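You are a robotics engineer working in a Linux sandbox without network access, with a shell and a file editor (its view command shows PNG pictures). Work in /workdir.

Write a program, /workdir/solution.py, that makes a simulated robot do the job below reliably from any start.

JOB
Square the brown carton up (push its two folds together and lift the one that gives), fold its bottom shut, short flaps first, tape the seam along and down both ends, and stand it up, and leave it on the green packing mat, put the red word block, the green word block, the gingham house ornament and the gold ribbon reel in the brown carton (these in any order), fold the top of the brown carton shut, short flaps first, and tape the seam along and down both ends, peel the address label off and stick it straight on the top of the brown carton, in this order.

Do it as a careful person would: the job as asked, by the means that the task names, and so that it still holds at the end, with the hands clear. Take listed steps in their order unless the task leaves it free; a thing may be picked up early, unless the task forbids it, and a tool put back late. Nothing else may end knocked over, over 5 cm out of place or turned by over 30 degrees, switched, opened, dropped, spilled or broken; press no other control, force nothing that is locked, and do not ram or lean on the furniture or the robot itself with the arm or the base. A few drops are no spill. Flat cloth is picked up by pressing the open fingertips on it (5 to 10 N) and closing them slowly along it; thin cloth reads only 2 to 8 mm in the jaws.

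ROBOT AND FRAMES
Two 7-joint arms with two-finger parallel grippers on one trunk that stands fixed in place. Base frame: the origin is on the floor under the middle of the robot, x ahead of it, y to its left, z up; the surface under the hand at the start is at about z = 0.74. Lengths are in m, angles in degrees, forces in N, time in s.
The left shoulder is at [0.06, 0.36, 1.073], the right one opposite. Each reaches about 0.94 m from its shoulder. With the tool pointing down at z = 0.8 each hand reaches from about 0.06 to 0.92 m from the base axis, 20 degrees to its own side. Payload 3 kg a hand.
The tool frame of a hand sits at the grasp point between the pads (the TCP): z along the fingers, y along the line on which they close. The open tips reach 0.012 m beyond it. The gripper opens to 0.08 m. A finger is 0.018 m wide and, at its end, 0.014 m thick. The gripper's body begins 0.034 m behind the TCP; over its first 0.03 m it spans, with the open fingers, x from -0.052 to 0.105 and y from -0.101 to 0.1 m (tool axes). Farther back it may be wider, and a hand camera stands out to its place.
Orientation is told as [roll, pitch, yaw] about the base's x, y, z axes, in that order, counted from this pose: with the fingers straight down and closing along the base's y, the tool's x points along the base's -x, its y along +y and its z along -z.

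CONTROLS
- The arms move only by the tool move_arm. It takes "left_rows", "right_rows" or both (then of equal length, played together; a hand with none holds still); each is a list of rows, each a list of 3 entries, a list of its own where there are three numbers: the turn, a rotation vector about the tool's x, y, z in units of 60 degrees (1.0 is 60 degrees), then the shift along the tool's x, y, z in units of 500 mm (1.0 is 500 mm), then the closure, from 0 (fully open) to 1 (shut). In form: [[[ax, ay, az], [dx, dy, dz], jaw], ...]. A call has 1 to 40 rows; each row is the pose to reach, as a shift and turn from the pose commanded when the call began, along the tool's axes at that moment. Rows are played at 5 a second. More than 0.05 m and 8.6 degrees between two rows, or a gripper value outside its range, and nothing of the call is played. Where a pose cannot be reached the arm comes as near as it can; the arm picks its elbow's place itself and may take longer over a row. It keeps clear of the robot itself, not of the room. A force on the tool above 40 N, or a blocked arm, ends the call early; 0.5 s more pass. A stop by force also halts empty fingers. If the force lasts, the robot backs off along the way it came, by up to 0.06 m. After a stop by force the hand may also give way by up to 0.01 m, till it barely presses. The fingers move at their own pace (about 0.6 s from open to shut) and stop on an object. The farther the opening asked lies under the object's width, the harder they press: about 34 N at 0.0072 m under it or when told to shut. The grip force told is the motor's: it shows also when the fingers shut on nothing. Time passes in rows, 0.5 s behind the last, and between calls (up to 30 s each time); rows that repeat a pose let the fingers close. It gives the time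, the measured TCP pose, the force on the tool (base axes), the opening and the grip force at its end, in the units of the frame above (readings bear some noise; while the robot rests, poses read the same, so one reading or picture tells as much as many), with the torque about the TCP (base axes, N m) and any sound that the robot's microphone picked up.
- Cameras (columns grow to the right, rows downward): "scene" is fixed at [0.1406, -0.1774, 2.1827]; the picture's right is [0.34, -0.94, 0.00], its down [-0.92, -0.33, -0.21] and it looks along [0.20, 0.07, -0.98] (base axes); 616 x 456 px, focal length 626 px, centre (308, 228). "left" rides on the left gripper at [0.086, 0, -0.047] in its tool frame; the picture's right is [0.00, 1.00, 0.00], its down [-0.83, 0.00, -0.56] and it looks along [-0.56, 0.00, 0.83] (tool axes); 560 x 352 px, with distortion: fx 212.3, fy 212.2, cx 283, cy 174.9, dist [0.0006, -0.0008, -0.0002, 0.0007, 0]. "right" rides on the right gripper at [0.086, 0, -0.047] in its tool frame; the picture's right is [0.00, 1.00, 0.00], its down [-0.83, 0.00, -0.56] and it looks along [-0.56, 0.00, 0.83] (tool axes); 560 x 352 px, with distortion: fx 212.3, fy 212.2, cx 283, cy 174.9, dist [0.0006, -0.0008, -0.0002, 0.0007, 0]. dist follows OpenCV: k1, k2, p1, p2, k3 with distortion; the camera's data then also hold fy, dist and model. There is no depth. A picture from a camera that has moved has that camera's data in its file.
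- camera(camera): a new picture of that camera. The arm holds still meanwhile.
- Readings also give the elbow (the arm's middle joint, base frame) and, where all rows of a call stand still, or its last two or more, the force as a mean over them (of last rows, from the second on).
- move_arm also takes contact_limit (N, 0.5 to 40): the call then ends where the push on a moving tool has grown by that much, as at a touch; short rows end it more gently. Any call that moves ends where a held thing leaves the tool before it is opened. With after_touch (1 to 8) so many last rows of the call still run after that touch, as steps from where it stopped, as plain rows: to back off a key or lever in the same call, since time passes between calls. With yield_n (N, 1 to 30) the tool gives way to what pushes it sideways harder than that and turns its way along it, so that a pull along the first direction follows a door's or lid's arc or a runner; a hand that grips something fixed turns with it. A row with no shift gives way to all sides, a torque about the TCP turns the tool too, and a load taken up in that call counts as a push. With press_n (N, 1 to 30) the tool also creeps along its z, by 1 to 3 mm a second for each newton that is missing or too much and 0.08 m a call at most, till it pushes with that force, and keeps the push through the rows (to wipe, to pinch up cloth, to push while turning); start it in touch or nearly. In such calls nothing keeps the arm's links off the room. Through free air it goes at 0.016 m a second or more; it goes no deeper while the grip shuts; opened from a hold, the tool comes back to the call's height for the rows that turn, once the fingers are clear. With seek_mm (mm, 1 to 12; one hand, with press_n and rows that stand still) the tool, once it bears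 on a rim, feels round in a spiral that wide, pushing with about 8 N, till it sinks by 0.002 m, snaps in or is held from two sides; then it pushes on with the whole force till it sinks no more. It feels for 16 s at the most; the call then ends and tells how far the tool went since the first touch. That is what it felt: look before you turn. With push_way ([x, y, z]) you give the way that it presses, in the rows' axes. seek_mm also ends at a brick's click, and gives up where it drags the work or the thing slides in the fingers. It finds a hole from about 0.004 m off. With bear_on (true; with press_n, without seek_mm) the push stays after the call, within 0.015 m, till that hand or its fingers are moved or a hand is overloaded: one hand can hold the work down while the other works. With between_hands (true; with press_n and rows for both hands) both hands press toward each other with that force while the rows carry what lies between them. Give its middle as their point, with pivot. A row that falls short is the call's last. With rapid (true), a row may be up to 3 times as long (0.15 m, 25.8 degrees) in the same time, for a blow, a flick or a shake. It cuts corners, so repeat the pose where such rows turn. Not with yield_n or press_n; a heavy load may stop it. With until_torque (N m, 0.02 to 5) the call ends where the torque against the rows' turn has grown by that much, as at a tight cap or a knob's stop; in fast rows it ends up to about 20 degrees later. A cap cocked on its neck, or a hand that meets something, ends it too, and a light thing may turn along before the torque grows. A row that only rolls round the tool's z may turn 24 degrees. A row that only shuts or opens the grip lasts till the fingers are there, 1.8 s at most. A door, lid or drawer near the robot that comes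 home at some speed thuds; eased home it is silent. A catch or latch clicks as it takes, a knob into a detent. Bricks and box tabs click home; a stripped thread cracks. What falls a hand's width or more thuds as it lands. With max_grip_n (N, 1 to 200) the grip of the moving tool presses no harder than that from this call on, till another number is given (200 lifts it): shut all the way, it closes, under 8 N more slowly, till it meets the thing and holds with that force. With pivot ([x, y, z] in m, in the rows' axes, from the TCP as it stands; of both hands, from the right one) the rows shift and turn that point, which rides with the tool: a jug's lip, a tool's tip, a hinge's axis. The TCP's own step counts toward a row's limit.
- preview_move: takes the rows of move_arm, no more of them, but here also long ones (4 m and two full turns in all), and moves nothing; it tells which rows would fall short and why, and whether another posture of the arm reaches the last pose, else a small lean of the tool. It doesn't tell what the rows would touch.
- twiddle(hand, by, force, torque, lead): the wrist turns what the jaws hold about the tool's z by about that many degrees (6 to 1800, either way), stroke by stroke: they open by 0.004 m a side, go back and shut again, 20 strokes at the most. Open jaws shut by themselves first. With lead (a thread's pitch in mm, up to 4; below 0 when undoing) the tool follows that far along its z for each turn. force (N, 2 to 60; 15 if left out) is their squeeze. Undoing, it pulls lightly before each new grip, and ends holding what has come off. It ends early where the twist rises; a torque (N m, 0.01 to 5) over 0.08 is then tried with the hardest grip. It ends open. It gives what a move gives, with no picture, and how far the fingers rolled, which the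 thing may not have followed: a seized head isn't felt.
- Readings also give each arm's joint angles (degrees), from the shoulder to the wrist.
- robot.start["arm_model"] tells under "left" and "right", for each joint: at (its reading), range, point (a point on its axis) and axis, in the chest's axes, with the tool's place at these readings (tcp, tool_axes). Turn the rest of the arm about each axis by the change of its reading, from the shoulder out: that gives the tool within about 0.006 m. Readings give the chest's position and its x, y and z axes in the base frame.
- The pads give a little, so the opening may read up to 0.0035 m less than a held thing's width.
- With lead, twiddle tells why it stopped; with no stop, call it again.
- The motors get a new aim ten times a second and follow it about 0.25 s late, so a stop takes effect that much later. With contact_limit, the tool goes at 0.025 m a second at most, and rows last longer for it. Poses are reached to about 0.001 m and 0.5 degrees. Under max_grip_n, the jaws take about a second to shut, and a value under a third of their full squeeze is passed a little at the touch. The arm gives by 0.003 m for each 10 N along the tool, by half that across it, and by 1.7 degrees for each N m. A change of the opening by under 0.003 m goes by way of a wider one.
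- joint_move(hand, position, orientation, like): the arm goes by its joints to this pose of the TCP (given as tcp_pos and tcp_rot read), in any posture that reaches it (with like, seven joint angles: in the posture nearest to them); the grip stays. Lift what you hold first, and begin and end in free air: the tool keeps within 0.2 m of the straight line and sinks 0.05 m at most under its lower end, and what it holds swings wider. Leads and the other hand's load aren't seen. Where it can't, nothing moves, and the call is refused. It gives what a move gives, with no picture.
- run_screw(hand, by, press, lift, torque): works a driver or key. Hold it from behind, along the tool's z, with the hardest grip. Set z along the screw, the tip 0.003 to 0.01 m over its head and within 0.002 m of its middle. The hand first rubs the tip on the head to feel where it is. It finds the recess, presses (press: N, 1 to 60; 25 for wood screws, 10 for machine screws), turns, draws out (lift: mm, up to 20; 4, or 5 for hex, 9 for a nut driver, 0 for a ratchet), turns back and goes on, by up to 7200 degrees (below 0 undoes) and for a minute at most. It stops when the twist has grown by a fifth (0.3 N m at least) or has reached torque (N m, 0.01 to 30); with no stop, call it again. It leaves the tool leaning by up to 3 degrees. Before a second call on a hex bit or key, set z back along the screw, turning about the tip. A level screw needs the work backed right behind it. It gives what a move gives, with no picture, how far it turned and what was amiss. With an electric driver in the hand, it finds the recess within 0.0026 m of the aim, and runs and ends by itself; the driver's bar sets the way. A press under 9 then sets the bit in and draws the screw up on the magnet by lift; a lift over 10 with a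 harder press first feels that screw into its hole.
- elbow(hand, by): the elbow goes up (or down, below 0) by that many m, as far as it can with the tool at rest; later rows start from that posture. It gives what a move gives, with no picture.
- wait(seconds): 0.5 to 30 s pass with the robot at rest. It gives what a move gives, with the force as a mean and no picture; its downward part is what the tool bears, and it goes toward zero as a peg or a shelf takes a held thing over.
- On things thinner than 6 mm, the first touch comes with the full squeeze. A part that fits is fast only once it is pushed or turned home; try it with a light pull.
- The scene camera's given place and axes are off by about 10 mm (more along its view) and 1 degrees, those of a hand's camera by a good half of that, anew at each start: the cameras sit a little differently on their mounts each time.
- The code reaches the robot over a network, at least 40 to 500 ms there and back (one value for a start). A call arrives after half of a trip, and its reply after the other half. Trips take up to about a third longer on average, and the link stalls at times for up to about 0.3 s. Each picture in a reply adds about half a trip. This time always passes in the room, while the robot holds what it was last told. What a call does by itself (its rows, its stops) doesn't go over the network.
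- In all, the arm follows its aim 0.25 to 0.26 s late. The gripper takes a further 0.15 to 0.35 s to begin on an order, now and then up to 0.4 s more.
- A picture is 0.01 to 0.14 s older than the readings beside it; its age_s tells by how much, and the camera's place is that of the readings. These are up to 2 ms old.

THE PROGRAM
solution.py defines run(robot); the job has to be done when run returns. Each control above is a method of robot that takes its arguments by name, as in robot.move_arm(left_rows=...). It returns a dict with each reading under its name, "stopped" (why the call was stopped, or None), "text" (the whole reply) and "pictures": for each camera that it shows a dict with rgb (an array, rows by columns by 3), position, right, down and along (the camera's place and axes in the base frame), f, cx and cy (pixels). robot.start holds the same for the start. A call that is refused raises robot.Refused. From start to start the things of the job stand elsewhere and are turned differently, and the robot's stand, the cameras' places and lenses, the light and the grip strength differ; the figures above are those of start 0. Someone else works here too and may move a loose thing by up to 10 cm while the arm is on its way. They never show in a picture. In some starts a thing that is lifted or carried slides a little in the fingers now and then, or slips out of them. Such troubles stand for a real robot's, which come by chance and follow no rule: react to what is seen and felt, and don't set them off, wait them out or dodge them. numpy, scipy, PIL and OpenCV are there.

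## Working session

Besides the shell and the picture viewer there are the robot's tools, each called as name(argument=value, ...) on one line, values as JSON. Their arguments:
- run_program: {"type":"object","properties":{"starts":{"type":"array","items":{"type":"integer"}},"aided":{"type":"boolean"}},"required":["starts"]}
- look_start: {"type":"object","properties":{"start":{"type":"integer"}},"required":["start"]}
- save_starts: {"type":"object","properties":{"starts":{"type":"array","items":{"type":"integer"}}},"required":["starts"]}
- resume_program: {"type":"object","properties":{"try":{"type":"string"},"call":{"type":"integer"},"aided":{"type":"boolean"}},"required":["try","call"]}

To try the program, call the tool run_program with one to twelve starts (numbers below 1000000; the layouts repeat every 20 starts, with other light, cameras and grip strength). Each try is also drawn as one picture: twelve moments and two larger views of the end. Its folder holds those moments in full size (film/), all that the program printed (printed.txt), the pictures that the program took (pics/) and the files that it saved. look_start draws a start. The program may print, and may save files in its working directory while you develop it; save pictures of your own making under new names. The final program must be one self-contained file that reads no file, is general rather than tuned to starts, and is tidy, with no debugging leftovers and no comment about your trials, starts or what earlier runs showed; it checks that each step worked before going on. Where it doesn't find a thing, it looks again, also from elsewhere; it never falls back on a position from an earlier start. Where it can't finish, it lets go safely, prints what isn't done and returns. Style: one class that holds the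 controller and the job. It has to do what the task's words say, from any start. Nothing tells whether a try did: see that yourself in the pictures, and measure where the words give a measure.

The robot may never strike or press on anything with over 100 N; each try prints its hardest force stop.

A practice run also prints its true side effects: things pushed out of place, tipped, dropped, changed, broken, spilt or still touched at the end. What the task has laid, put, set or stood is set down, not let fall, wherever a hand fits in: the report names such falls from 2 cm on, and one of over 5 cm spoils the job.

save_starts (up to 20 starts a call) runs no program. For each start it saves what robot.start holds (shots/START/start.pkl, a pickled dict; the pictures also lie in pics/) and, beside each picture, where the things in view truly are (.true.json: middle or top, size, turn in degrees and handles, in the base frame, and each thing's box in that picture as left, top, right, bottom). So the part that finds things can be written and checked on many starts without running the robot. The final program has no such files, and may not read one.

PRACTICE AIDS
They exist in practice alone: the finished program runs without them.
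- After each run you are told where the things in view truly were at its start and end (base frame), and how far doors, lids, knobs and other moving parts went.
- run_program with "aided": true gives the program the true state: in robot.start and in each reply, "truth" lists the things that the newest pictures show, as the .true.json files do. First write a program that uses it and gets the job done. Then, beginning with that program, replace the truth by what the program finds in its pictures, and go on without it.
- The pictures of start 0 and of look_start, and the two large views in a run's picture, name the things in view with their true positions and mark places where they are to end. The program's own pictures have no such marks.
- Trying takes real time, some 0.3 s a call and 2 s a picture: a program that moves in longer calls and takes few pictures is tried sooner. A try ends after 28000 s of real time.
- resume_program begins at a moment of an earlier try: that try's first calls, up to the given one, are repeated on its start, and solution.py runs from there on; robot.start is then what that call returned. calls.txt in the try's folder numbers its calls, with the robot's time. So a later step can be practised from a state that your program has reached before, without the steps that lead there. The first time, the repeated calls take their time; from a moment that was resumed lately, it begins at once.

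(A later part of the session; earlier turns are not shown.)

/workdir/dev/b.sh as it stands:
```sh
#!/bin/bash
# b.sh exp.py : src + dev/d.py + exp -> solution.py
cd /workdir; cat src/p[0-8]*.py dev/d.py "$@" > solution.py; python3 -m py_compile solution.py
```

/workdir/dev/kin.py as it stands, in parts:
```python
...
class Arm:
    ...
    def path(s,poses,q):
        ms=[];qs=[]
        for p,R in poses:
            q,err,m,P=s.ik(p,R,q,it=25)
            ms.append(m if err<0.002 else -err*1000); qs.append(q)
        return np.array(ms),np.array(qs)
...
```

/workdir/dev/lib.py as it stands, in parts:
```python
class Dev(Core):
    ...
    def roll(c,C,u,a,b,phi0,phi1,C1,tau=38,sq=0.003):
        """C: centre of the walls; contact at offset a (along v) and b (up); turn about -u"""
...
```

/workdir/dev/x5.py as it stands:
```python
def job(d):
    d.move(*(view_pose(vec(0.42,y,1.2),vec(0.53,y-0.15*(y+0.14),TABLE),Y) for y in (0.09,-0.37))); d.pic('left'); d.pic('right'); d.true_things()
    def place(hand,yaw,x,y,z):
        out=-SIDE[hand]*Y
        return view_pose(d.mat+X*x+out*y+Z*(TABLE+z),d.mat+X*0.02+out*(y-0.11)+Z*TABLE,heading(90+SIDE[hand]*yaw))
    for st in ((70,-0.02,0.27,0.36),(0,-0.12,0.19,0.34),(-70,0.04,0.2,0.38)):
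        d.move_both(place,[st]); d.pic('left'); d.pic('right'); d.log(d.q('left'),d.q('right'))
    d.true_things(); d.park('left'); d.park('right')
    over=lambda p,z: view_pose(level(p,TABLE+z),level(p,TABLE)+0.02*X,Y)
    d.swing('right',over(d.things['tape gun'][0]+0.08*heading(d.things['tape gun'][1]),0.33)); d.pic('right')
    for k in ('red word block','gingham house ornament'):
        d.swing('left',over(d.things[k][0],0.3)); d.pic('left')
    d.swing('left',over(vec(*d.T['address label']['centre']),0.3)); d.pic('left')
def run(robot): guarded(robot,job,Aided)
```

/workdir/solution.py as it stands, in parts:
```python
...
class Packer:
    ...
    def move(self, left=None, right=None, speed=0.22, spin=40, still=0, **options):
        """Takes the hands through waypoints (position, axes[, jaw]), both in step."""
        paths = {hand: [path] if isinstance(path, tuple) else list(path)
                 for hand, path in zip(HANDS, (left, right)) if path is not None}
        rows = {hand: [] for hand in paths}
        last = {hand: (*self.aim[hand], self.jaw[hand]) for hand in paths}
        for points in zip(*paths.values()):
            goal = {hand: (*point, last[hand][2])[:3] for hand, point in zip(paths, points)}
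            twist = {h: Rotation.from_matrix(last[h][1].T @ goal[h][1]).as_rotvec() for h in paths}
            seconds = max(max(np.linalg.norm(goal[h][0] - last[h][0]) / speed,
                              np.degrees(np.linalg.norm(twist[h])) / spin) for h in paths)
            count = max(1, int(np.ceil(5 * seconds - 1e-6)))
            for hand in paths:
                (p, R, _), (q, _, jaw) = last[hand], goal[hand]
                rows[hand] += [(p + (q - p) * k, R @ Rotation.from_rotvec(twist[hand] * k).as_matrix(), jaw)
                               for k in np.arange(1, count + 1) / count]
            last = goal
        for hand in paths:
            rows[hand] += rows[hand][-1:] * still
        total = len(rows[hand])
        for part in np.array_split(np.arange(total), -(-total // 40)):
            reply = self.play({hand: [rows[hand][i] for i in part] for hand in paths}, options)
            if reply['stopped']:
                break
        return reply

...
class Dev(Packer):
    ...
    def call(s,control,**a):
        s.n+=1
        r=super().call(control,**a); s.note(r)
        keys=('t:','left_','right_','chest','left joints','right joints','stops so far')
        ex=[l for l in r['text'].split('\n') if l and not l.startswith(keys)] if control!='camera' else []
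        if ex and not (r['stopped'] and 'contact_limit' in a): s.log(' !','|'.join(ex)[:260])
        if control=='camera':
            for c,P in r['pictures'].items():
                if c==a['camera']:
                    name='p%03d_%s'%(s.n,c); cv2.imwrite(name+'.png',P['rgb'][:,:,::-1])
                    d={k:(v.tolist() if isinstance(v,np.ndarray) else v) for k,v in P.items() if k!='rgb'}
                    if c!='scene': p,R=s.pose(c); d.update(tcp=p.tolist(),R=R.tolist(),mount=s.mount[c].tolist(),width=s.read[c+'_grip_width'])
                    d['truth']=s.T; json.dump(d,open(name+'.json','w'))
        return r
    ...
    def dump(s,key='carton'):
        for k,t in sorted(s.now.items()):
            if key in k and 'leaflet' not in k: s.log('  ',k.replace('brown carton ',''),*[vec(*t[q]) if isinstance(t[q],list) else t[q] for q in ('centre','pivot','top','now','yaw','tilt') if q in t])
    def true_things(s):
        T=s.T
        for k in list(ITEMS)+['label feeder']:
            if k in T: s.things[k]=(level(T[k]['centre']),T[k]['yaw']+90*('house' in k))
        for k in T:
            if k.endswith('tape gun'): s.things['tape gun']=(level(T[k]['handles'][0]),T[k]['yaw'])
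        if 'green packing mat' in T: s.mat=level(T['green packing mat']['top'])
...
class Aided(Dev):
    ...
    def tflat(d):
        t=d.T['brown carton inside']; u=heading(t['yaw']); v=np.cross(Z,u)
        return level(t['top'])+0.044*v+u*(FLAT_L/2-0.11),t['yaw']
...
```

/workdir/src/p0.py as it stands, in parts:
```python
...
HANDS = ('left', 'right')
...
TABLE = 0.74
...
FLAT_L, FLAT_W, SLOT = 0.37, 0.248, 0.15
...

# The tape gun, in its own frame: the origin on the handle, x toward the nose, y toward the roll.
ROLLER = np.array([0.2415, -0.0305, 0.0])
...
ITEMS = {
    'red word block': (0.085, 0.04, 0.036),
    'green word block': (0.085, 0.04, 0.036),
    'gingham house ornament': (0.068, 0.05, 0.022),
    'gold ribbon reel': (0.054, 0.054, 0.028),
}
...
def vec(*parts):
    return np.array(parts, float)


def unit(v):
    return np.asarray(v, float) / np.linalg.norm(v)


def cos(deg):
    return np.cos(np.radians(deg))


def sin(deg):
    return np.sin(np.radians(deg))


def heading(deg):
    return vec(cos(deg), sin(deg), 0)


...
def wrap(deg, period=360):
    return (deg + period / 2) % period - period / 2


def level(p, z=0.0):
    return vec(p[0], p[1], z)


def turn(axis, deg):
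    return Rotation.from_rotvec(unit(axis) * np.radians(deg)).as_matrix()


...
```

View /workdir/view/a.png

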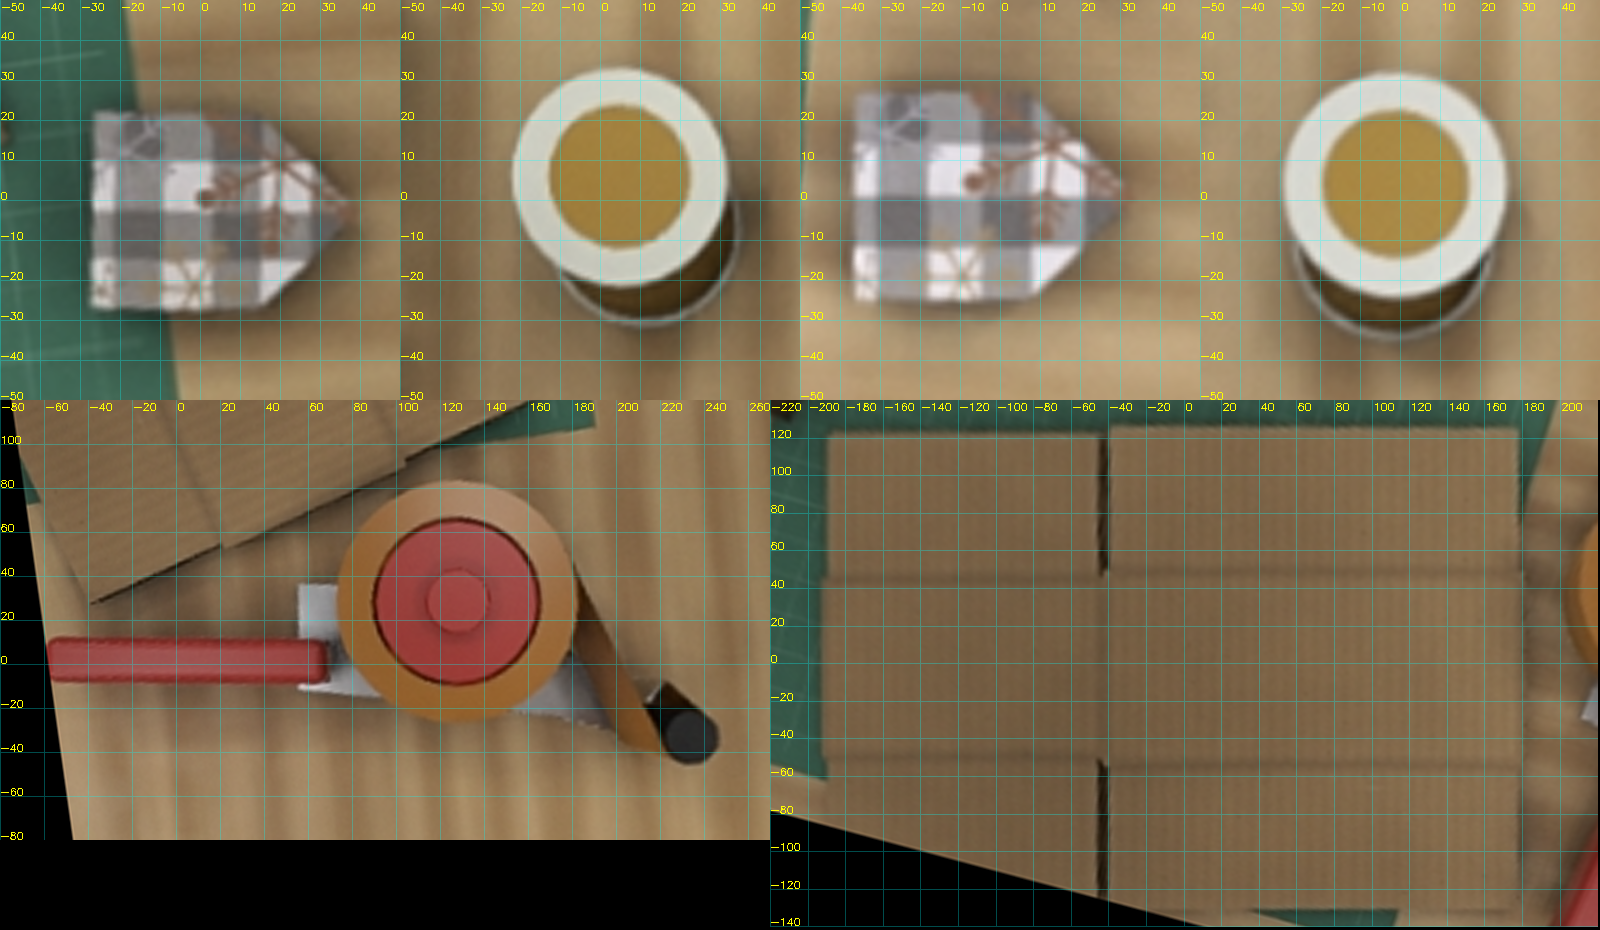

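```bash
cd /workdir; cat >> src/p0.py <<'E'


def ramp(value, low, high):
    return np.clip((value - low) / (high - low), 0, 1)


def blur(image, sigma):
    return cv2.GaussianBlur(image, (0, 0), sigma)


def box(x0, x1, y0, y1):
    return [(x0, y0), (x1, y0), (x1, y1), (x0, y1)]


def ring(radius, x=0.0, y=0.0):
    return [(x + radius * cos(a), y + radius * sin(a)) for a in range(0, 360, 15)]


def along_rim(corners, spacing):
    """Points spread along a closed polygon, and its direction at each."""
    points, ways = [], []
    for a, b in zip(corners, np.roll(corners, -1, axis=0)):
        count = max(1, round(np.linalg.norm(b - a) / spacing))
        points += [a + (b - a) * (k + 0.5) / count for k in range(count)]
        ways += [unit(b - a)] * count
    return np.array(points), np.array(ways)


def project(view, points):
    """The picture's columns and rows of the points."""
    local = (points - view['eye']).astype(np.float32) @ view['axes'].astype(np.float32)
    depth = np.maximum(local[..., 2], 0.01)
    return view['cx'] + view['f'] * local[..., 0] / depth, view['cy'] + view['fy'] * local[..., 1] / depth


def sample(view, cue, points, sigma=0.0):
    """One of a view's maps at the points; 0 outside the picture."""
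    if (cue, sigma) not in view:
        view[cue, sigma] = blur(view[cue], sigma) if sigma else view[cue]
    columns, rows = (np.atleast_2d(part).astype(np.float32) for part in project(view, points))
    return cv2.remap(view[cue, sigma], columns, rows, cv2.INTER_LINEAR).reshape(points.shape[:-1])


def unhidden(eye, points, faces):
    """Which points no face (corner, side, side) hides from the eye."""
    rays = points - eye
    free = np.ones(len(points), bool)
    for corner, a, b in faces:
        normal = unit(np.cross(a, b))
        share = ((corner - eye) @ normal) / (rays @ normal + 1e-9)
        spot = eye + share[:, None] * rays - corner
        free &= ~((abs(spot @ a / (a @ a) - 0.5) < 0.49) & (abs(spot @ b / (b @ b) - 0.5) < 0.49)
                  & (share > 0) & (share < 1) & (abs((points - corner) @ normal) > 0.0035))
    return free


# A probe is (cue, points, weights): it scores the weighted sum of that map of a view at the points.

def area(cue, points, weight):
    return [(cue, points, np.full(len(points), weight / max(len(points), 1)))]


def contrast(cue, points, outward, gap, weight):
    return area(cue, points - gap * outward, weight) + area(cue, points + gap * outward, -weight)


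def edges(view, points, ways, weight):
    (u0, v0), (u1, v1) = project(view, points), project(view, points + 0.002 * ways)
    angle = 2 * np.arctan2(u1 - u0, v0 - v1)
    weight /= max(len(points), 1)
    return [('edge cos', points, weight * np.cos(angle)), ('edge sin', points, weight * np.sin(angle))]


def outline(view, place, yaw, shape, top, spacing, foot=None):
    """Points on a prism's outline, its direction there and the way out of it.

    Given a `foot`, the sides that face the camera count as part of the prism.
    """
    points, ways = along_rim(np.array([level(p, top) for p in shape]) @ turn(Z, yaw).T + level(place), spacing)
    outward = np.cross(ways, Z)
    if foot is not None:
        points[((view['eye'] - points) * outward).sum(axis=1) > 0, 2] = foot
    return points, ways, outward
E
cat > src/p2.py <<'E'
    # ---------------------------------------------------------------- seeing

    def picture(self, hand):
        """A view of a hand's camera: its place and maps of the cues by which things are found."""
        shot = self.call('camera', camera=hand)['pictures'][hand]
        lens = np.array([[shot['f'], 0, shot['cx']], [0, shot['fy'], shot['cy']], [0, 0, 1]])
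        rgb = cv2.undistort(shot['rgb'], lens, vec(*shot['dist']))
        log = np.log(blur(rgb.astype(np.float32), 0.6) + 6)
        red, yellow, light = log[..., 0] - log[..., 1], log[..., 1] - log[..., 2], log[..., 1]
        wood = (abs(red - 0.25) < 0.2) & (abs(yellow - 0.34) < 0.16)
        if wood.any():
            red, yellow, light = (part - np.median(part[wood]) for part in (red, yellow, light))
        across, down = (cv2.Sobel(log, cv2.CV_32F, k, 1 - k) / 8 for k in (1, 0))
        xx, yy, xy = ((a * b).sum(axis=2) for a, b in ((across, across), (down, down), (across, down)))
        pale = ramp(yellow, -0.06, -0.18)
        maps = {
            'green': ramp(red, -0.12, -0.5),
            'red': ramp(red, 0.3, 0.65) * ramp(yellow, 0.05, -0.1),
            'pale': pale * ramp(red, -0.55, -0.35),
            'foreign': np.maximum(pale, ramp(red, -0.12, -0.4)),
            'white': pale * ramp(light, -0.15, 0.3) * ramp(red, -0.5, -0.35) * ramp(red, 0.15, 0),
            'dark': ramp(light, -0.2, -0.8),
            'busy': ramp(np.sqrt(np.maximum(blur(light ** 2, 3) - blur(light, 3) ** 2, 0)), 0.08, 0.2),
            'edge cos': (xx - yy) / (xx + yy + 0.004),
            'edge sin': 2 * xy / (xx + yy + 0.004),
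        }
        rows, columns = np.indices(light.shape)
        aside = abs(columns - shot['cx'])
        fingers = (rows > 228) & (aside > 45) & (aside < 130 + rows - 228) | (rows > 325)
        view = {cue: np.where(fingers & (self.jaw[hand] == 0), 0, image).astype(np.float32)
                for cue, image in {**maps, 'seen': 1}.items()}
        view.update({key: shot[key] for key in ('f', 'fy', 'cx', 'cy')}, hand=hand,
                    given=(vec(*shot['position']), np.column_stack([shot[k] for k in ('right', 'down', 'along')])))
        return self.mounted(view, self.mount[hand])

    @staticmethod
    def mounted(view, error):
        """The view with its camera's given place corrected by a shift and a turn."""
        eye, camera = view['given']
        view.update(eye=eye + camera @ error[:3], axes=camera @ Rotation.from_rotvec(error[3:]).as_matrix())
        return view

    @staticmethod
    def rate(views, model, place, yaw, step, shifts=np.zeros((1, 3))):
        """How well the model matches the views, for each shift of its place."""
        total = np.zeros(len(shifts))
        for view in views:
            sigma = round(max(0.6, 0.55 * step * view['f'] / np.linalg.norm(view['eye'] - level(place, TABLE))), 1)
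            for cue, points, weights in model(view, place, yaw, max(step, 0.002)):
                if len(points):
                    total += sample(view, cue, points + shifts[:, None], sigma) @ weights
        return total / len(views)

    def fit(self, views, model, place, yaw, reach, swing, radius, step=0.006):
        """Searches place and yaw, from coarse to fine; returns them with the score of the match."""
        while True:
            count, notch = int(np.ceil(reach / step)), np.degrees(step / radius)
            shifts = np.array([(x, y, 0) for x in range(-count, count + 1) for y in range(-count, count + 1)]) * step
            yaws = yaw + notch * np.arange(-np.ceil(swing / notch), np.ceil(swing / notch) + 1)
            scores = np.array([self.rate(views, model, place, angle, step, shifts) for angle in yaws])
            k, j = np.unravel_index(scores.argmax(), scores.shape)
            place, yaw = place + shifts[j], wrap(yaws[k])
            if step < 0.0008:
                return place, yaw, scores[k, j]
            reach, swing, step = 1.3 * step, min(swing, 1.3 * notch), step / 3

    @staticmethod
    def mat_model(view, place, yaw, gap):
        points, _, outward = outline(view, place, yaw, MAT, TABLE, 0.02)
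        return contrast('green', points, outward, gap, 1)

    @staticmethod
    def flat_model(view, place, yaw, gap):
        shape = box(-FLAT_L / 2, FLAT_L / 2, -FLAT_W / 2, FLAT_W / 2)
        points, ways, outward = outline(view, place, yaw, shape, TABLE + 0.007, 0.02)
        u, v = heading(yaw), heading(yaw + 90)
        slots = level(place + u * (SLOT - FLAT_L / 2), TABLE + 0.01) + np.outer(np.r_[-12:-5, 6:13] * 0.0097, v)
        return (edges(view, points, ways, 1) + contrast('foreign', points, outward, gap, -0.5)
                + area('foreign', points - 0.03 * outward, -1) + edges(view, slots, v, 0.3)
                + area('dark', slots, 0.4) + area('dark', np.vstack([slots + 0.012 * u, slots - 0.012 * u]), -0.4))

    @staticmethod
    def item_model(name):
        length, width, height = ITEMS[name]
        shape = (ring(0.027) if 'reel' in name else HOUSE if 'house' in name
                 else box(-length / 2, length / 2, -width / 2, width / 2))

        def model(view, place, yaw, gap):
            top = TABLE + height
            points, ways, outward = outline(view, place, yaw, shape, top, 0.006, TABLE if 'block' in name else None)
            inner = outline(view, place, yaw, np.array(shape) * 0.5, top, 0.008)[0]
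            probes = edges(view, points, ways, 0.5)
            probes += contrast('foreign' if 'green' in name else 'pale', points, outward, gap, 1)
            if 'reel' in name:
                return probes + area('white', points - 0.0045 * outward, 0.7) + area('foreign', inner, -1)
            hues = {'red': (0.8, -1), 'green': (-1, 0.6), 'gingham': (-1, -1)}[name.split()[0]]
            return (probes + area('red', inner, hues[0]) + area('green', inner, hues[1]) + area('busy', inner, 0.5)
                    + area('foreign', inner, 0.4 * ('house' in name)))
        return model

    @staticmethod
    def gun_model(view, place, yaw, gap):
        probes = []
        for shape, top, foot in ((box(-0.058, 0.063, -0.01, 0.01), 0.042, TABLE + 0.016),
                                 (ring(0.036, 0.12, 0.026), 0.054, None)):
            points, _, outward = outline(view, place, yaw, shape, TABLE + top, 0.006, foot)
            probes += contrast('red', points, outward, gap, 0.5)
        return probes

    @staticmethod
    def label_model(view, place, yaw, gap):
        """The label on its feeder; the yaw runs from its free end to the feeder."""
        points, ways, outward = outline(view, place, yaw, LABEL, LABEL_HEIGHT, 0.006)
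        feeder = outline(view, place, yaw, box(0, 0.085, -0.045, 0.045), LABEL_HEIGHT, 0.015)[0][:-6]
        return contrast('white', points, outward, gap, 1) + edges(view, points, ways, 0.4) + area('dark', feeder, 0.5)

    def calibrate(self, views, middle, yaw):
        """Finds how the cameras really sit, from the mat's rim where the flat carton leaves it free."""
        rim, _, outward = outline(None, np.zeros(3), 0, MAT, TABLE, 0.004)
        local = abs((self.mat + rim - middle) @ turn(Z, yaw))
        free = (local[:, 0] > FLAT_L / 2 + 0.015) | (local[:, 1] > FLAT_W / 2 + 0.015)
        steps = np.arange(-0.016, 0.0161, 0.0005)
        marks = []
        for view in views:
            strips = (self.mat + rim)[:, None] + steps[:, None] * outward[:, None]
            green = sample(view, 'green', strips)
            good = (free & (green[:, :6].min(axis=1) > 0.6) & (green[:, -6:].max(axis=1) < 0.2)
                    & (sample(view, 'seen', strips).min(axis=1) > 0.99) & (abs(np.diff(green)).sum(axis=1) < 1.3))
            found = self.mat + rim + outward * (steps[0] + 0.0005 * (green.sum(axis=1, keepdims=True) - 0.5))
            marks.append((view, (found[good] - view['eye']) @ view['axes'], good))

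        def misses(x):
            parts = [x[:12] * np.tile([0.1] * 3 + [0.05] * 3, 2)]
            for view, rays, good in marks:
                self.mounted(view, x[:6] if view['hand'] == 'left' else x[6:12])
                rays = rays @ view['axes'].T
                spots = view['eye'] + rays * (TABLE - view['eye'][2]) / rays[:, 2:]
                off = (spots - level(x[12:14])) @ turn(Z, np.degrees(x[14])) - rim[good]
                parts.append((off * outward[good]).sum(axis=1) - x[15])
            return np.concatenate(parts)

        x = np.r_[self.mount['left'], self.mount['right'], self.mat[:2], 0, 0]
        for scale in (0.003, 0.0005):
            x = optimize.least_squares(misses, x, loss='cauchy', f_scale=scale, x_scale=0.01).x
        self.mount, self.mat = {'left': x[:6], 'right': x[6:12]}, level(x[12:14])
        return np.median(abs(misses(x)))

E
python3 - <<'E'
s=open('/workdir/src/p0.py').read()
s=s.replace("""# The tape gun, in its own""","""MAT = [(-0.16, -0.2), (0.16, -0.2), (0.16, 0.2), (-0.16, 0.2)]
HOUSE = [(-0.034, -0.025), (0.01, -0.025), (0.034, 0), (0.01, 0.025), (-0.034, 0.025)]
LABEL = [(-0.045, -0.03), (0.045, -0.03), (0.045, 0.03), (-0.045, 0.03)]
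LABEL_HEIGHT = TABLE + 0.075

# The tape gun, in its own""")
open('/workdir/src/p0.py','w').write(s)
E
cat > dev/vh.py <<'E'
import sys,glob,json,time,os; sys.path.insert(0,'/workdir')
from solution import *
np.set_printoptions(precision=1,suppress=True,linewidth=200)
class Off(Packer):
    def __init__(s): s.mount={h:np.zeros(6) for h in HANDS}; s.jaw={h:0 for h in HANDS}; s.things={}; s.T={}
    def call(s,c,camera): return {'pictures':{camera:s.P}}
    def load(s,f):
        f=f[:-4] if f.endswith('png') else f; P=json.load(open(f+'.json')); P['rgb']=cv2.imread(f+'.png')[:,:,::-1].copy(); s.P=P; s.T=P['truth']
        v=s.picture(f.split('_')[-1]); v['rgb']=P['rgb']; v['T']=P['truth']; v['name']=f; return v
def draw(v,model,place,yaw,sc=2):
    im=cv2.resize(v['rgb'][:,:,::-1],None,fx=sc,fy=sc,interpolation=cv2.INTER_CUBIC)
    for cue,pts,w in model(v,place,yaw,0.002):
        if cue in('edge cos',):
            for a,b in zip(*project(v,pts)): cv2.circle(im,(int(a*sc+sc/2),int(b*sc+sc/2)),1,(255,255,0),-1)
    return im
def tile(ims,cols,out='/workdir/view/a.png'):
    ims=[i if i.ndim==3 else cv2.cvtColor((np.clip(i,0,1)*255).astype(np.uint8),cv2.COLOR_GRAY2BGR) for i in ims]
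    ims+=[ims[0]*0]*(-len(ims)%cols); cv2.imwrite(out,np.vstack([np.hstack(ims[i:i+cols]) for i in range(0,len(ims),cols)]))
def err(p,y,tp,ty,per=360): return '(%4.1f %4.1f %4.1f)'%(*((p-tp)[:2]*1000),wrap(y-ty,per))
E
cat > dev/v1.py <<'E'
from vh import *
def one(r):
    o=Off(); t0=time.time(); fs=sorted(glob.glob(r+'/p0*_[lr]*.png')); V=[o.load(f) for f in fs[:8]]; T=o.T; out=[r[-3:]]
    o.mat,_,s=o.fit(V[:2],o.mat_model,vec(0.52,-0.16,0),0,0.16,0,0.2,0.01)
    m,y,sf=o.fit(V[:2],o.flat_model,o.mat,0,0.18,180,0.2,0.01); t1=time.time()
    res=[o.calibrate(V,m,y) for _ in range(2)]
    m,y,sf2=o.fit(V[:2],o.flat_model,m,y,0.01,3,0.2,0.003)
    out+=['mat %.2f'%s,err(o.mat,0,level(T['green packing mat']['top']),0),'res %.2f'%(res[1]*1000),'flat %.2f %.2f'%(sf,sf2),err(m,y,*Aided.tflat(o)),o.mount['left']*1000,o.mount['right']*1000,'t %.0f %.0f'%(t1-t0,time.time()-t1),'\n   ']
    json.dump({h:o.mount[h].tolist() for h in HANDS},open(r+'/mount.json','w'))
    L=[V[0],V[6]]; Dev.true_things(o); TT=o.things
    for k in ITEMS:
        p,y,s=o.fit(L,o.item_model(k),o.mat+vec(0.04,0.32,0),0,0.22,0 if 'reel' in k else 180 if 'house' in k else 90,0.04)
        out+=[k.split()[-1][:4],'%.2f'%s,err(p,y,*TT[k],1e-3 if 'reel' in k else 180)]
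    p,y,s=o.fit(L,o.label_model,o.mat+vec(0.16,0.3,0),0,0.16,60,0.05); t=T['address label']; out+=['lab %.2f'%s,err(p,y,level(t['centre']),t['yaw']+90)]
    p,y,s=o.fit([V[1],V[7]],o.gun_model,o.mat+vec(-0.04,-0.34,0),0,0.18,60,0.12); out+=['gun %.2f'%s,err(p,y,*TT['tape gun']),'t %.0f'%(time.time()-t0)]
    return ' '.join(map(str,out))
import multiprocessing as mp
with mp.Pool(2) as p:
    for l in p.map(one,sys.argv[1:] or sorted(glob.glob('/workdir/runs/057*'))): print(l)
E
dev/b.sh dev/x5.py; cd dev; OMP_NUM_THREADS=1 python3 v1.py
```

```text
t21 mat 0.30 ( 0.3  0.8  0.0) res 0.22 flat 1.06 1.22 ( 3.7  1.9  0.3) [  0.3  -4.7  -4.1 -10.  -18.3  -7.6] [ 0.3  2.5  3.5 -2.8 -6.4 -4.2] t 3 0 
    bloc 1.68 ( 0.7 -0.3 -0.8) bloc 1.15 (95.3 -206.0 -87.0) orna 1.78 ( 0.3 -0.7 -0.8) reel 0.84 ( 1.3  0.3  0.0) lab 0.94 (-1.0  0.3 -0.2) gun 0.54 ( 9.3 -1.3  0.4) t 11
t23 mat 0.37 ( 0.9 -0.1  0.0) res 0.23 flat 1.01 1.06 (-0.8 -1.4 -0.5) [-3.4  6.5  7.   1.5 -3.7  8.9] [-3.6  0.4  1.5 -4.9  0.2 -1.7] t 3 0 
    bloc 1.51 ( 0.7 -1.0 -0.9) bloc 1.06 (230.7 -223.7 31.7) orna 1.23 (-96.3 -18.0 -27.5) reel 0.75 ( 2.3  1.0 -0.0) lab 0.57 ( 1.0  0.0 -0.5) gun 0.47 ( 3.7  5.0 -1.4) t 12
t25 mat 0.24 ( 0.7  0.2  0.0) res 0.18 flat 0.69 1.18 (-0.9 -0.9 -0.4) [ 3.4  3.   5.6 -3.5  0.6 -0.7] [-1.4  4.3 15.5 -8.5  5.4  2.2] t 3 0 
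    bloc 0.99 ( 1.7 -1.3 -1.0) bloc 1.15 (239.0 -259.0 -73.0) orna 1.89 ( 1.3 -2.0 -0.9) reel 1.43 ( 0.3 -2.3 -0.0) lab 0.56 (59.3 -118.0 -33.8) gun 0.49 ( 9.7  5.0  0.4) t 11
t26 mat 0.23 (-0.2 -1.2  0.0) res 0.18 flat 0.80 1.20 (-0.3 -2.1  0.1) [ 0.4  0.7 -7.4  6.4 -6.8  0.3] [  4.7   2.7 -15.3  -7.3  -4.9  -4.2] t 3 0 
    bloc 1.63 (-0.7 -2.0  0.2) bloc 1.17 (45.0 -105.3 -9.7) orna 1.62 (-0.3 -4.0 -1.0) reel 1.09 ( 0.7 -4.3 -0.0) lab 0.91 (-2.3 -3.0  0.3) gun 0.51 (11.7 -3.0  1.1) t 11
t28 mat 0.31 ( 0.5 -0.7  0.0) res 0.22 flat 0.74 1.22 (-0.4 -2.0 -0.5) [-0.6 -0.9 11.2 -2.   3.6  6.9] [ 3.8  1.6 11.9  2.  -0.7 -5.2] t 3 0 
    bloc 1.66 ( 1.7 -1.0 -0.2) bloc 1.17 ( 2.3 -179.0 10.7) orna 1.64 ( 1.3 -2.3 -0.4) reel 0.84 ( 1.7 -1.3  0.0) lab 0.50 ( 0.0 -1.3  0.1) gun 0.48 ( 8.7  3.0  0.6) t 11
t29 mat 0.23 ( 0.7 -0.1  0.0) res 0.15 flat 1.03 1.06 (-1.4  0.8  0.4) [  0.2  -6.2   8.5 -12.6  -5.   -1.9] [-1.7  2.2  0.3  5.8  1.2  5.6] t 3 0 
    bloc 1.50 (-0.7  1.0  0.6) bloc 1.06 (-8.7 -244.3 -28.4) orna 1.24 (-124.7 -185.0 -53.3) reel 1.15 (-1.0  0.0 -0.0) lab 0.59 (-1.7  1.3 -0.4) gun 0.58 (10.7  0.7 -0.1) t 11
t31 mat 0.18 (-0.0 -0.4  0.0) res 0.33 flat 0.87 1.04 ( 1.8 -1.2  0.3) [ 3.8  0.1 -0.4 -2.1  3.5  7.4] [ -3.5   5.8  -6.7 -14.2  -4.6  -2.7] t 3 0 
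    bloc 1.68 (-2.0  0.7  0.5) bloc 1.13 ( 7.3 -81.3 15.5) orna 1.76 (-0.7 -0.7  0.2) reel 1.08 (-2.0  0.0 -0.0) lab 1.09 (-1.3  1.3  0.0) gun 0.48 (11.3 -0.7  0.4) t 11
t37 mat 0.26 ( 0.5  1.8  0.0) res 0.20 flat 0.81 1.01 ( 4.7  2.5  0.5) [ 2.1 -3.4  7.9 -7.8  3.4 -4.7] [-2.2  0.1 -3.3 -2.5  4.  -3.5] t 3 0 
    bloc 1.45 ( 1.3  0.7 -1.1) bloc 1.14 (24.7 -240.0  0.0) orna 1.58 ( 1.0  0.7 -0.3) reel 0.79 ( 1.7  4.0 -0.0) lab 0.56 ( 1.3  1.3 -0.8) gun 0.46 ( 9.0 -1.0 -0.1) t 11
```

```bash
cd /workdir/dev; cat > v2.py <<'E'
from vh import *
o=Off(); ims=[]
for f in ('057_start29/p020_left','057_start23/p018_left','057_start25/p022_left'):
    v=o.load('../runs/'+f)
    g=lambda *k:(np.dstack([v[c] for c in k])*255).astype(np.uint8)
    ims+=[v['rgb'][:,:,::-1],g('pale','green','red'),g('dark','white','busy')]
tile(ims,3)
E
python3 v2.py
```

```text
(no output)
```

View /workdir/view/a.png

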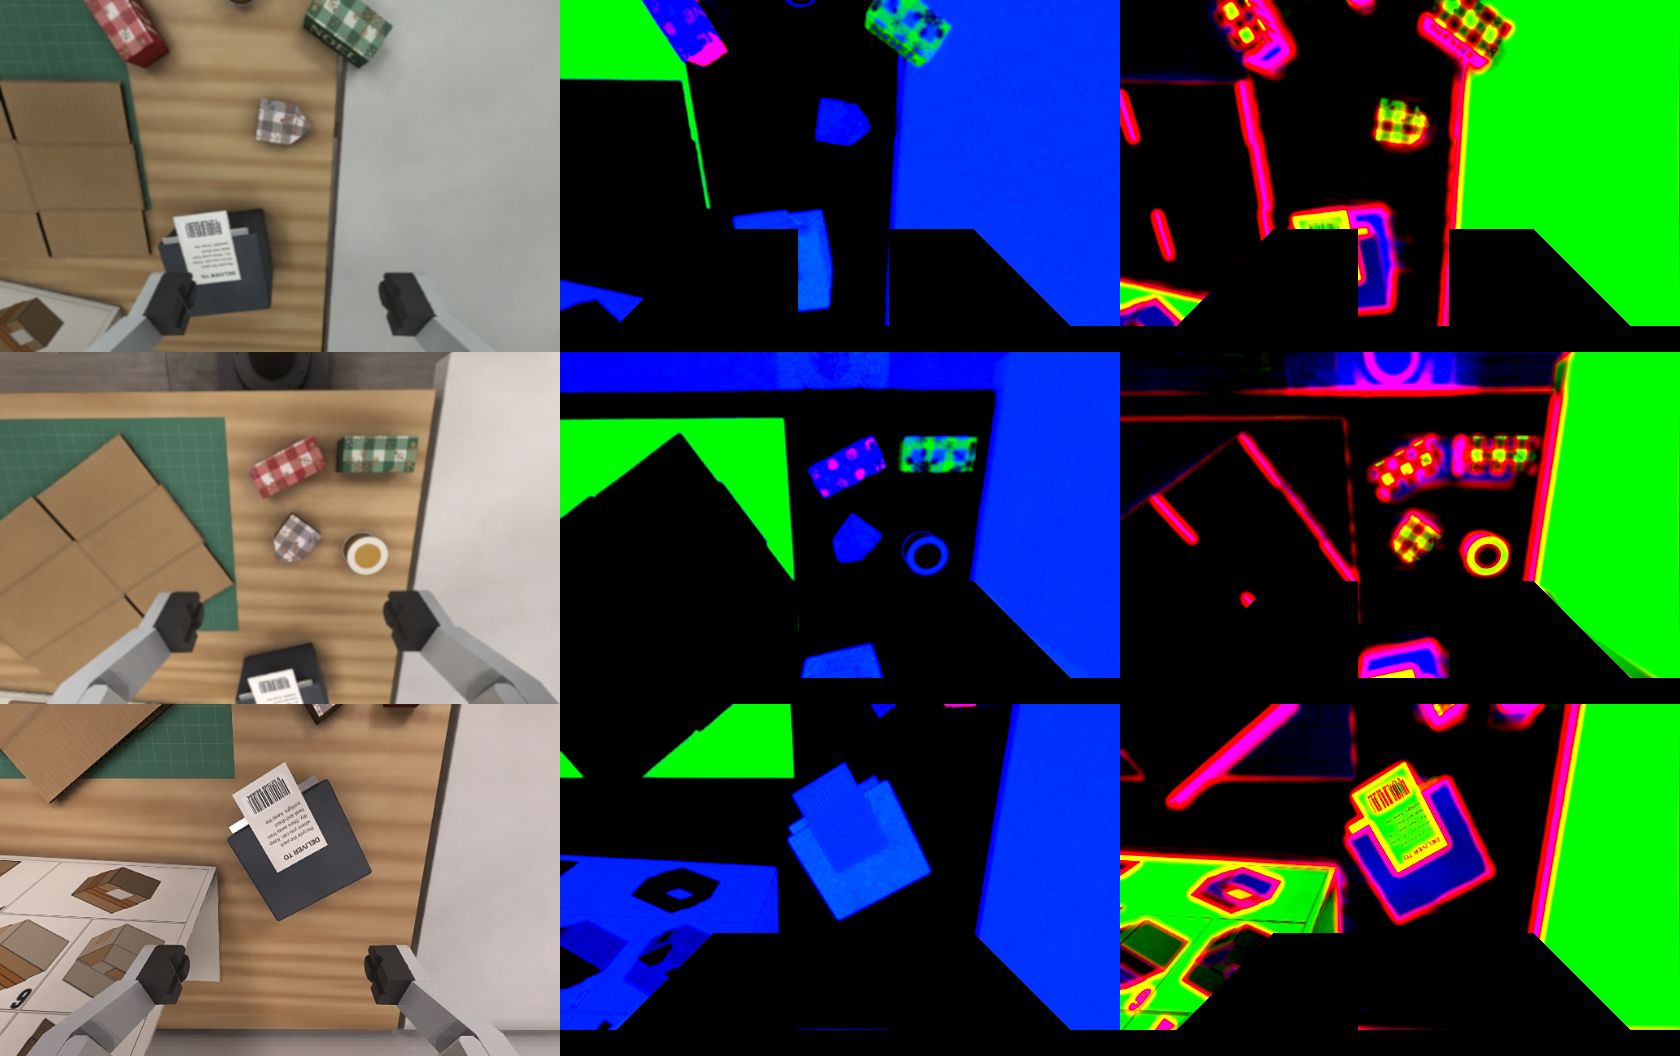

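```bash
cd /workdir; python3 - <<'E'
s=open('src/p2.py').read()
s=s.replace("ramp(red, 0.3, 0.65) * ramp(yellow, 0.05, -0.1)","ramp(red, 0.08, 0.55) * ramp(yellow, 0.02, -0.12)")
s=s.replace("""        total = np.zeros(len(shifts))
        for view in views:
""","""        total, count = np.zeros((2, len(shifts)))
        for view in views:
            seen = sample(view, 'seen', level(place, TABLE + 0.04) + shifts, 12) ** 4
            count += seen
""").replace("total += sample(view, cue, points + shifts[:, None], sigma) @ weights\n        return total / len(views)","total += seen * (sample(view, cue, points + shifts[:, None], sigma) @ weights)\n        return total / np.maximum(count, 1)")
s=s.replace("""            hues = {'red': (0.8, -1), 'green': (-1, 0.6), 'gingham': (-1, -1)}[name.split()[0]]
            return (probes + area('red', inner, hues[0]) + area('green', inner, hues[1]) + area('busy', inner, 0.5)
                    + area('foreign', inner, 0.4 * ('house' in name)))""","""            red, green = {'red': (1, -1), 'green': (-1, 0.6), 'gingham': (-1.5, -1)}[name.split()[0]]
            return (probes + area('red', inner, red) + area('green', inner, green)
                    + area('busy', inner, 0.5) + area('pale', inner, 0.4))""")
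open('src/p2.py','w').write(s)
s=open('dev/v1.py').read()
s=s.replace("L=[V[0],V[6]]","L=[V[0],V[4],V[6]]").replace("    return ' '.join","""    W=[o.load(f) for f in fs[8:]]; out+=['\\n    above']
    p,y,s=o.fit(W[:1],o.gun_model,*TT['tape gun'],0.12,30,0.12); out+=['gun %.2f'%s,err(p,y,*TT['tape gun'])]
    for k,v in (('red word block',W[1]),('green word block',W[1]),('gingham house ornament',W[2]),('gold ribbon reel',W[2])):
        p,y,s=o.fit([v],o.item_model(k),*TT[k],0.12,0 if 'reel' in k else 180 if 'house' in k else 90,0.04)
        out+=[k.split()[-1][:4],'%.2f'%s,err(p,y,*TT[k],1e-3 if 'reel' in k else 180)]
    if len(W)>3: p,y,s=o.fit(W[3:],o.label_model,level(t['centre']),0,0.1,60,0.05); out+=['lab %.2f'%s,err(p,y,level(t['centre']),t['yaw']+90)]
    return ' '.join""").replace(",o.mount['left']*1000,o.mount['right']*1000,'t %.0f %.0f'%(t1-t0,time.time()-t1)","")
open('dev/v1.py','w').write(s)
E
dev/b.sh dev/x5.py; cd dev; OMP_NUM_THREADS=1 python3 v1.py
```

```text
t21 mat 0.30 ( 0.3  0.8  0.0) res 0.22 flat 1.06 1.22 ( 3.7  1.9  0.3) 
    bloc 2.29 ( 1.3 -0.3 -0.8) bloc 1.68 ( 2.0 -0.7 -0.1) orna 1.81 ( 0.3 -1.3  0.1) reel 1.84 ( 1.3 -1.0  0.0) lab 1.09 (-0.3  0.3  0.6) gun 0.65 ( 9.3 -1.3  0.4) t 14 
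    above gun 0.81 (10.7 -1.3  0.3) bloc 2.64 ( 0.0  0.7 -1.0) bloc 1.86 ( 0.7  0.0 -1.0) orna 1.95 ( 0.7  0.0  0.0) reel 2.01 ( 2.0  0.0  0.0) lab 1.66 ( 0.7  2.0  0.6)
t23 mat 0.37 ( 0.9 -0.1  0.0) res 0.23 flat 1.01 1.06 (-0.8 -1.4 -0.5) 
    bloc 2.25 ( 2.0 -0.3 -0.9) bloc 1.71 ( 0.7  0.3 -1.2) orna 1.66 ( 0.3 -0.7 -1.2) reel 1.69 ( 3.0  0.3 -0.0) lab 1.14 ( 1.0  0.0 -0.5) gun 0.43 ( 5.7  5.0 -0.7) t 14 
    above gun 0.81 ( 9.3  1.3 -0.3) bloc 2.55 ( 1.3  0.0 -1.0) bloc 1.74 ( 1.3 -0.7 -1.0) orna 1.85 ( 0.7  0.0 -1.0) reel 1.72 ( 2.7  0.7  0.0)
t25 mat 0.24 ( 0.7  0.2  0.0) res 0.18 flat 0.69 1.18 (-0.9 -0.9 -0.4) 
    bloc 2.34 ( 1.7 -1.3 -1.0) bloc 1.42 (349.0 -159.7 46.9) orna 1.93 ( 1.3 -2.0 -0.9) reel 1.53 ( 1.7 -1.7 -0.0) lab 1.23 ( 0.0 -1.3 -1.0) gun 0.63 ( 9.7  4.3  0.7) t 14 
    above gun 0.84 (10.0  4.0  0.3) bloc 2.71 ( 0.7 -0.7 -1.0) bloc 1.15 (101.3 46.0 -71.6) orna 1.97 ( 0.7 -0.7  0.0) reel 0.13 (104.0 -82.7  0.0) lab 1.66 ( 0.7  0.0 -0.2)
t26 mat 0.23 (-0.2 -1.2  0.0) res 0.18 flat 0.80 1.20 (-0.3 -2.1  0.1) 
    bloc 2.38 ( 0.0 -2.7  0.2) bloc 1.46 (296.3 -17.3 -16.4) orna 1.72 (-1.0 -4.7 -1.0) reel 1.74 ( 0.0 -5.0 -0.0) lab 1.16 (-1.7 -3.0  0.3) gun 0.59 (11.0 -3.0  1.1) t 13 
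    above gun 0.77 (10.7 -1.3  1.0) bloc 2.61 (-0.7 -0.7  0.0) bloc 1.70 ( 1.3 -2.7  0.0) orna 1.90 ( 0.0 -1.3  0.0) reel 1.84 ( 0.7 -2.7  0.0) lab 1.66 ( 0.7 -1.3  1.1)
t28 mat 0.31 ( 0.5 -0.7  0.0) res 0.22 flat 0.74 1.22 (-0.4 -2.0 -0.5) 
    bloc 2.23 ( 1.7 -0.3 -0.2) bloc 1.60 ( 3.0  1.0  0.2) orna 1.74 ( 2.0 -2.3 -0.4) reel 1.81 ( 2.3 -2.0  0.0) lab 0.40 (-15.3 -0.0 -38.1) gun 0.61 ( 9.3  3.0  0.6) t 13 
    above gun 0.75 (10.0  4.0  0.0) bloc 2.63 ( 0.7  0.0  0.0) bloc 1.56 ( 1.3  0.7  1.0) orna 1.91 ( 2.0 -1.3 -1.0) reel 1.94 ( 2.0 -0.7  0.0) lab 1.63 ( 1.3  0.0  0.1)
t29 mat 0.23 ( 0.7 -0.1  0.0) res 0.15 flat 1.03 1.06 (-1.4  0.8  0.4) 
    bloc 2.28 ( 0.0  1.0  0.6) bloc 1.40 (264.0 -101.0 -27.4) orna 1.63 ( 0.7 -0.3  0.2) reel 1.60 (-0.3  1.3 -0.0) lab 0.63 (-1.7  1.3  1.2) gun 0.69 (10.7  0.7 -0.1) t 14 
    above gun 0.80 (12.0  0.7  0.0) bloc 2.47 ( 0.7  2.0  0.0) bloc 1.47 ( 1.3  3.3 -1.9) orna 1.85 ( 1.3  0.7 -1.0) reel 0.06 (55.3 -52.0  0.0) lab 1.50 ( 1.3  2.7 -0.4)
t31 mat 0.18 (-0.0 -0.4  0.0) res 0.33 flat 0.87 1.04 ( 1.8 -1.2  0.3) 
    bloc 2.12 (-12.7  2.7  0.5) bloc 1.64 (-1.3 -0.7 -0.7) orna 1.81 (-0.7 -0.7  0.2) reel 1.77 (-2.0  0.7 -0.0) lab 1.10 (-1.3  1.3  0.8) gun 0.53 (11.3 -1.3  1.0) t 14 
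    above gun 0.74 (11.3  0.7  0.6) bloc 2.65 (-1.3  1.3  1.0) bloc 1.76 (-0.7  0.7  0.0) orna 1.98 (-0.7  0.7  0.0) reel 0.19 (-42.7 -11.3  0.0)
t37 mat 0.26 ( 0.5  1.8  0.0) res 0.20 flat 0.81 1.01 ( 4.7  2.5  0.5) 
    bloc 2.13 ( 2.0  0.7 -1.1) bloc 1.70 ( 3.3  3.3  1.0) orna 1.62 ( 1.0  0.7 -0.3) reel 1.74 ( 1.7  2.7 -0.0) lab 1.11 ( 1.3  1.3 -0.8) gun 0.59 ( 9.0 -1.0  0.5) t 14 
    above gun 0.78 (10.7  0.0  0.3) bloc 2.45 ( 0.0  2.0 -1.0) bloc 0.91 (-121.3 68.0  0.0) orna 1.84 ( 0.0  2.0  0.0) reel 1.21 ( 2.7  3.3  0.0) lab 1.62 ( 0.0  2.0 -0.8)
```

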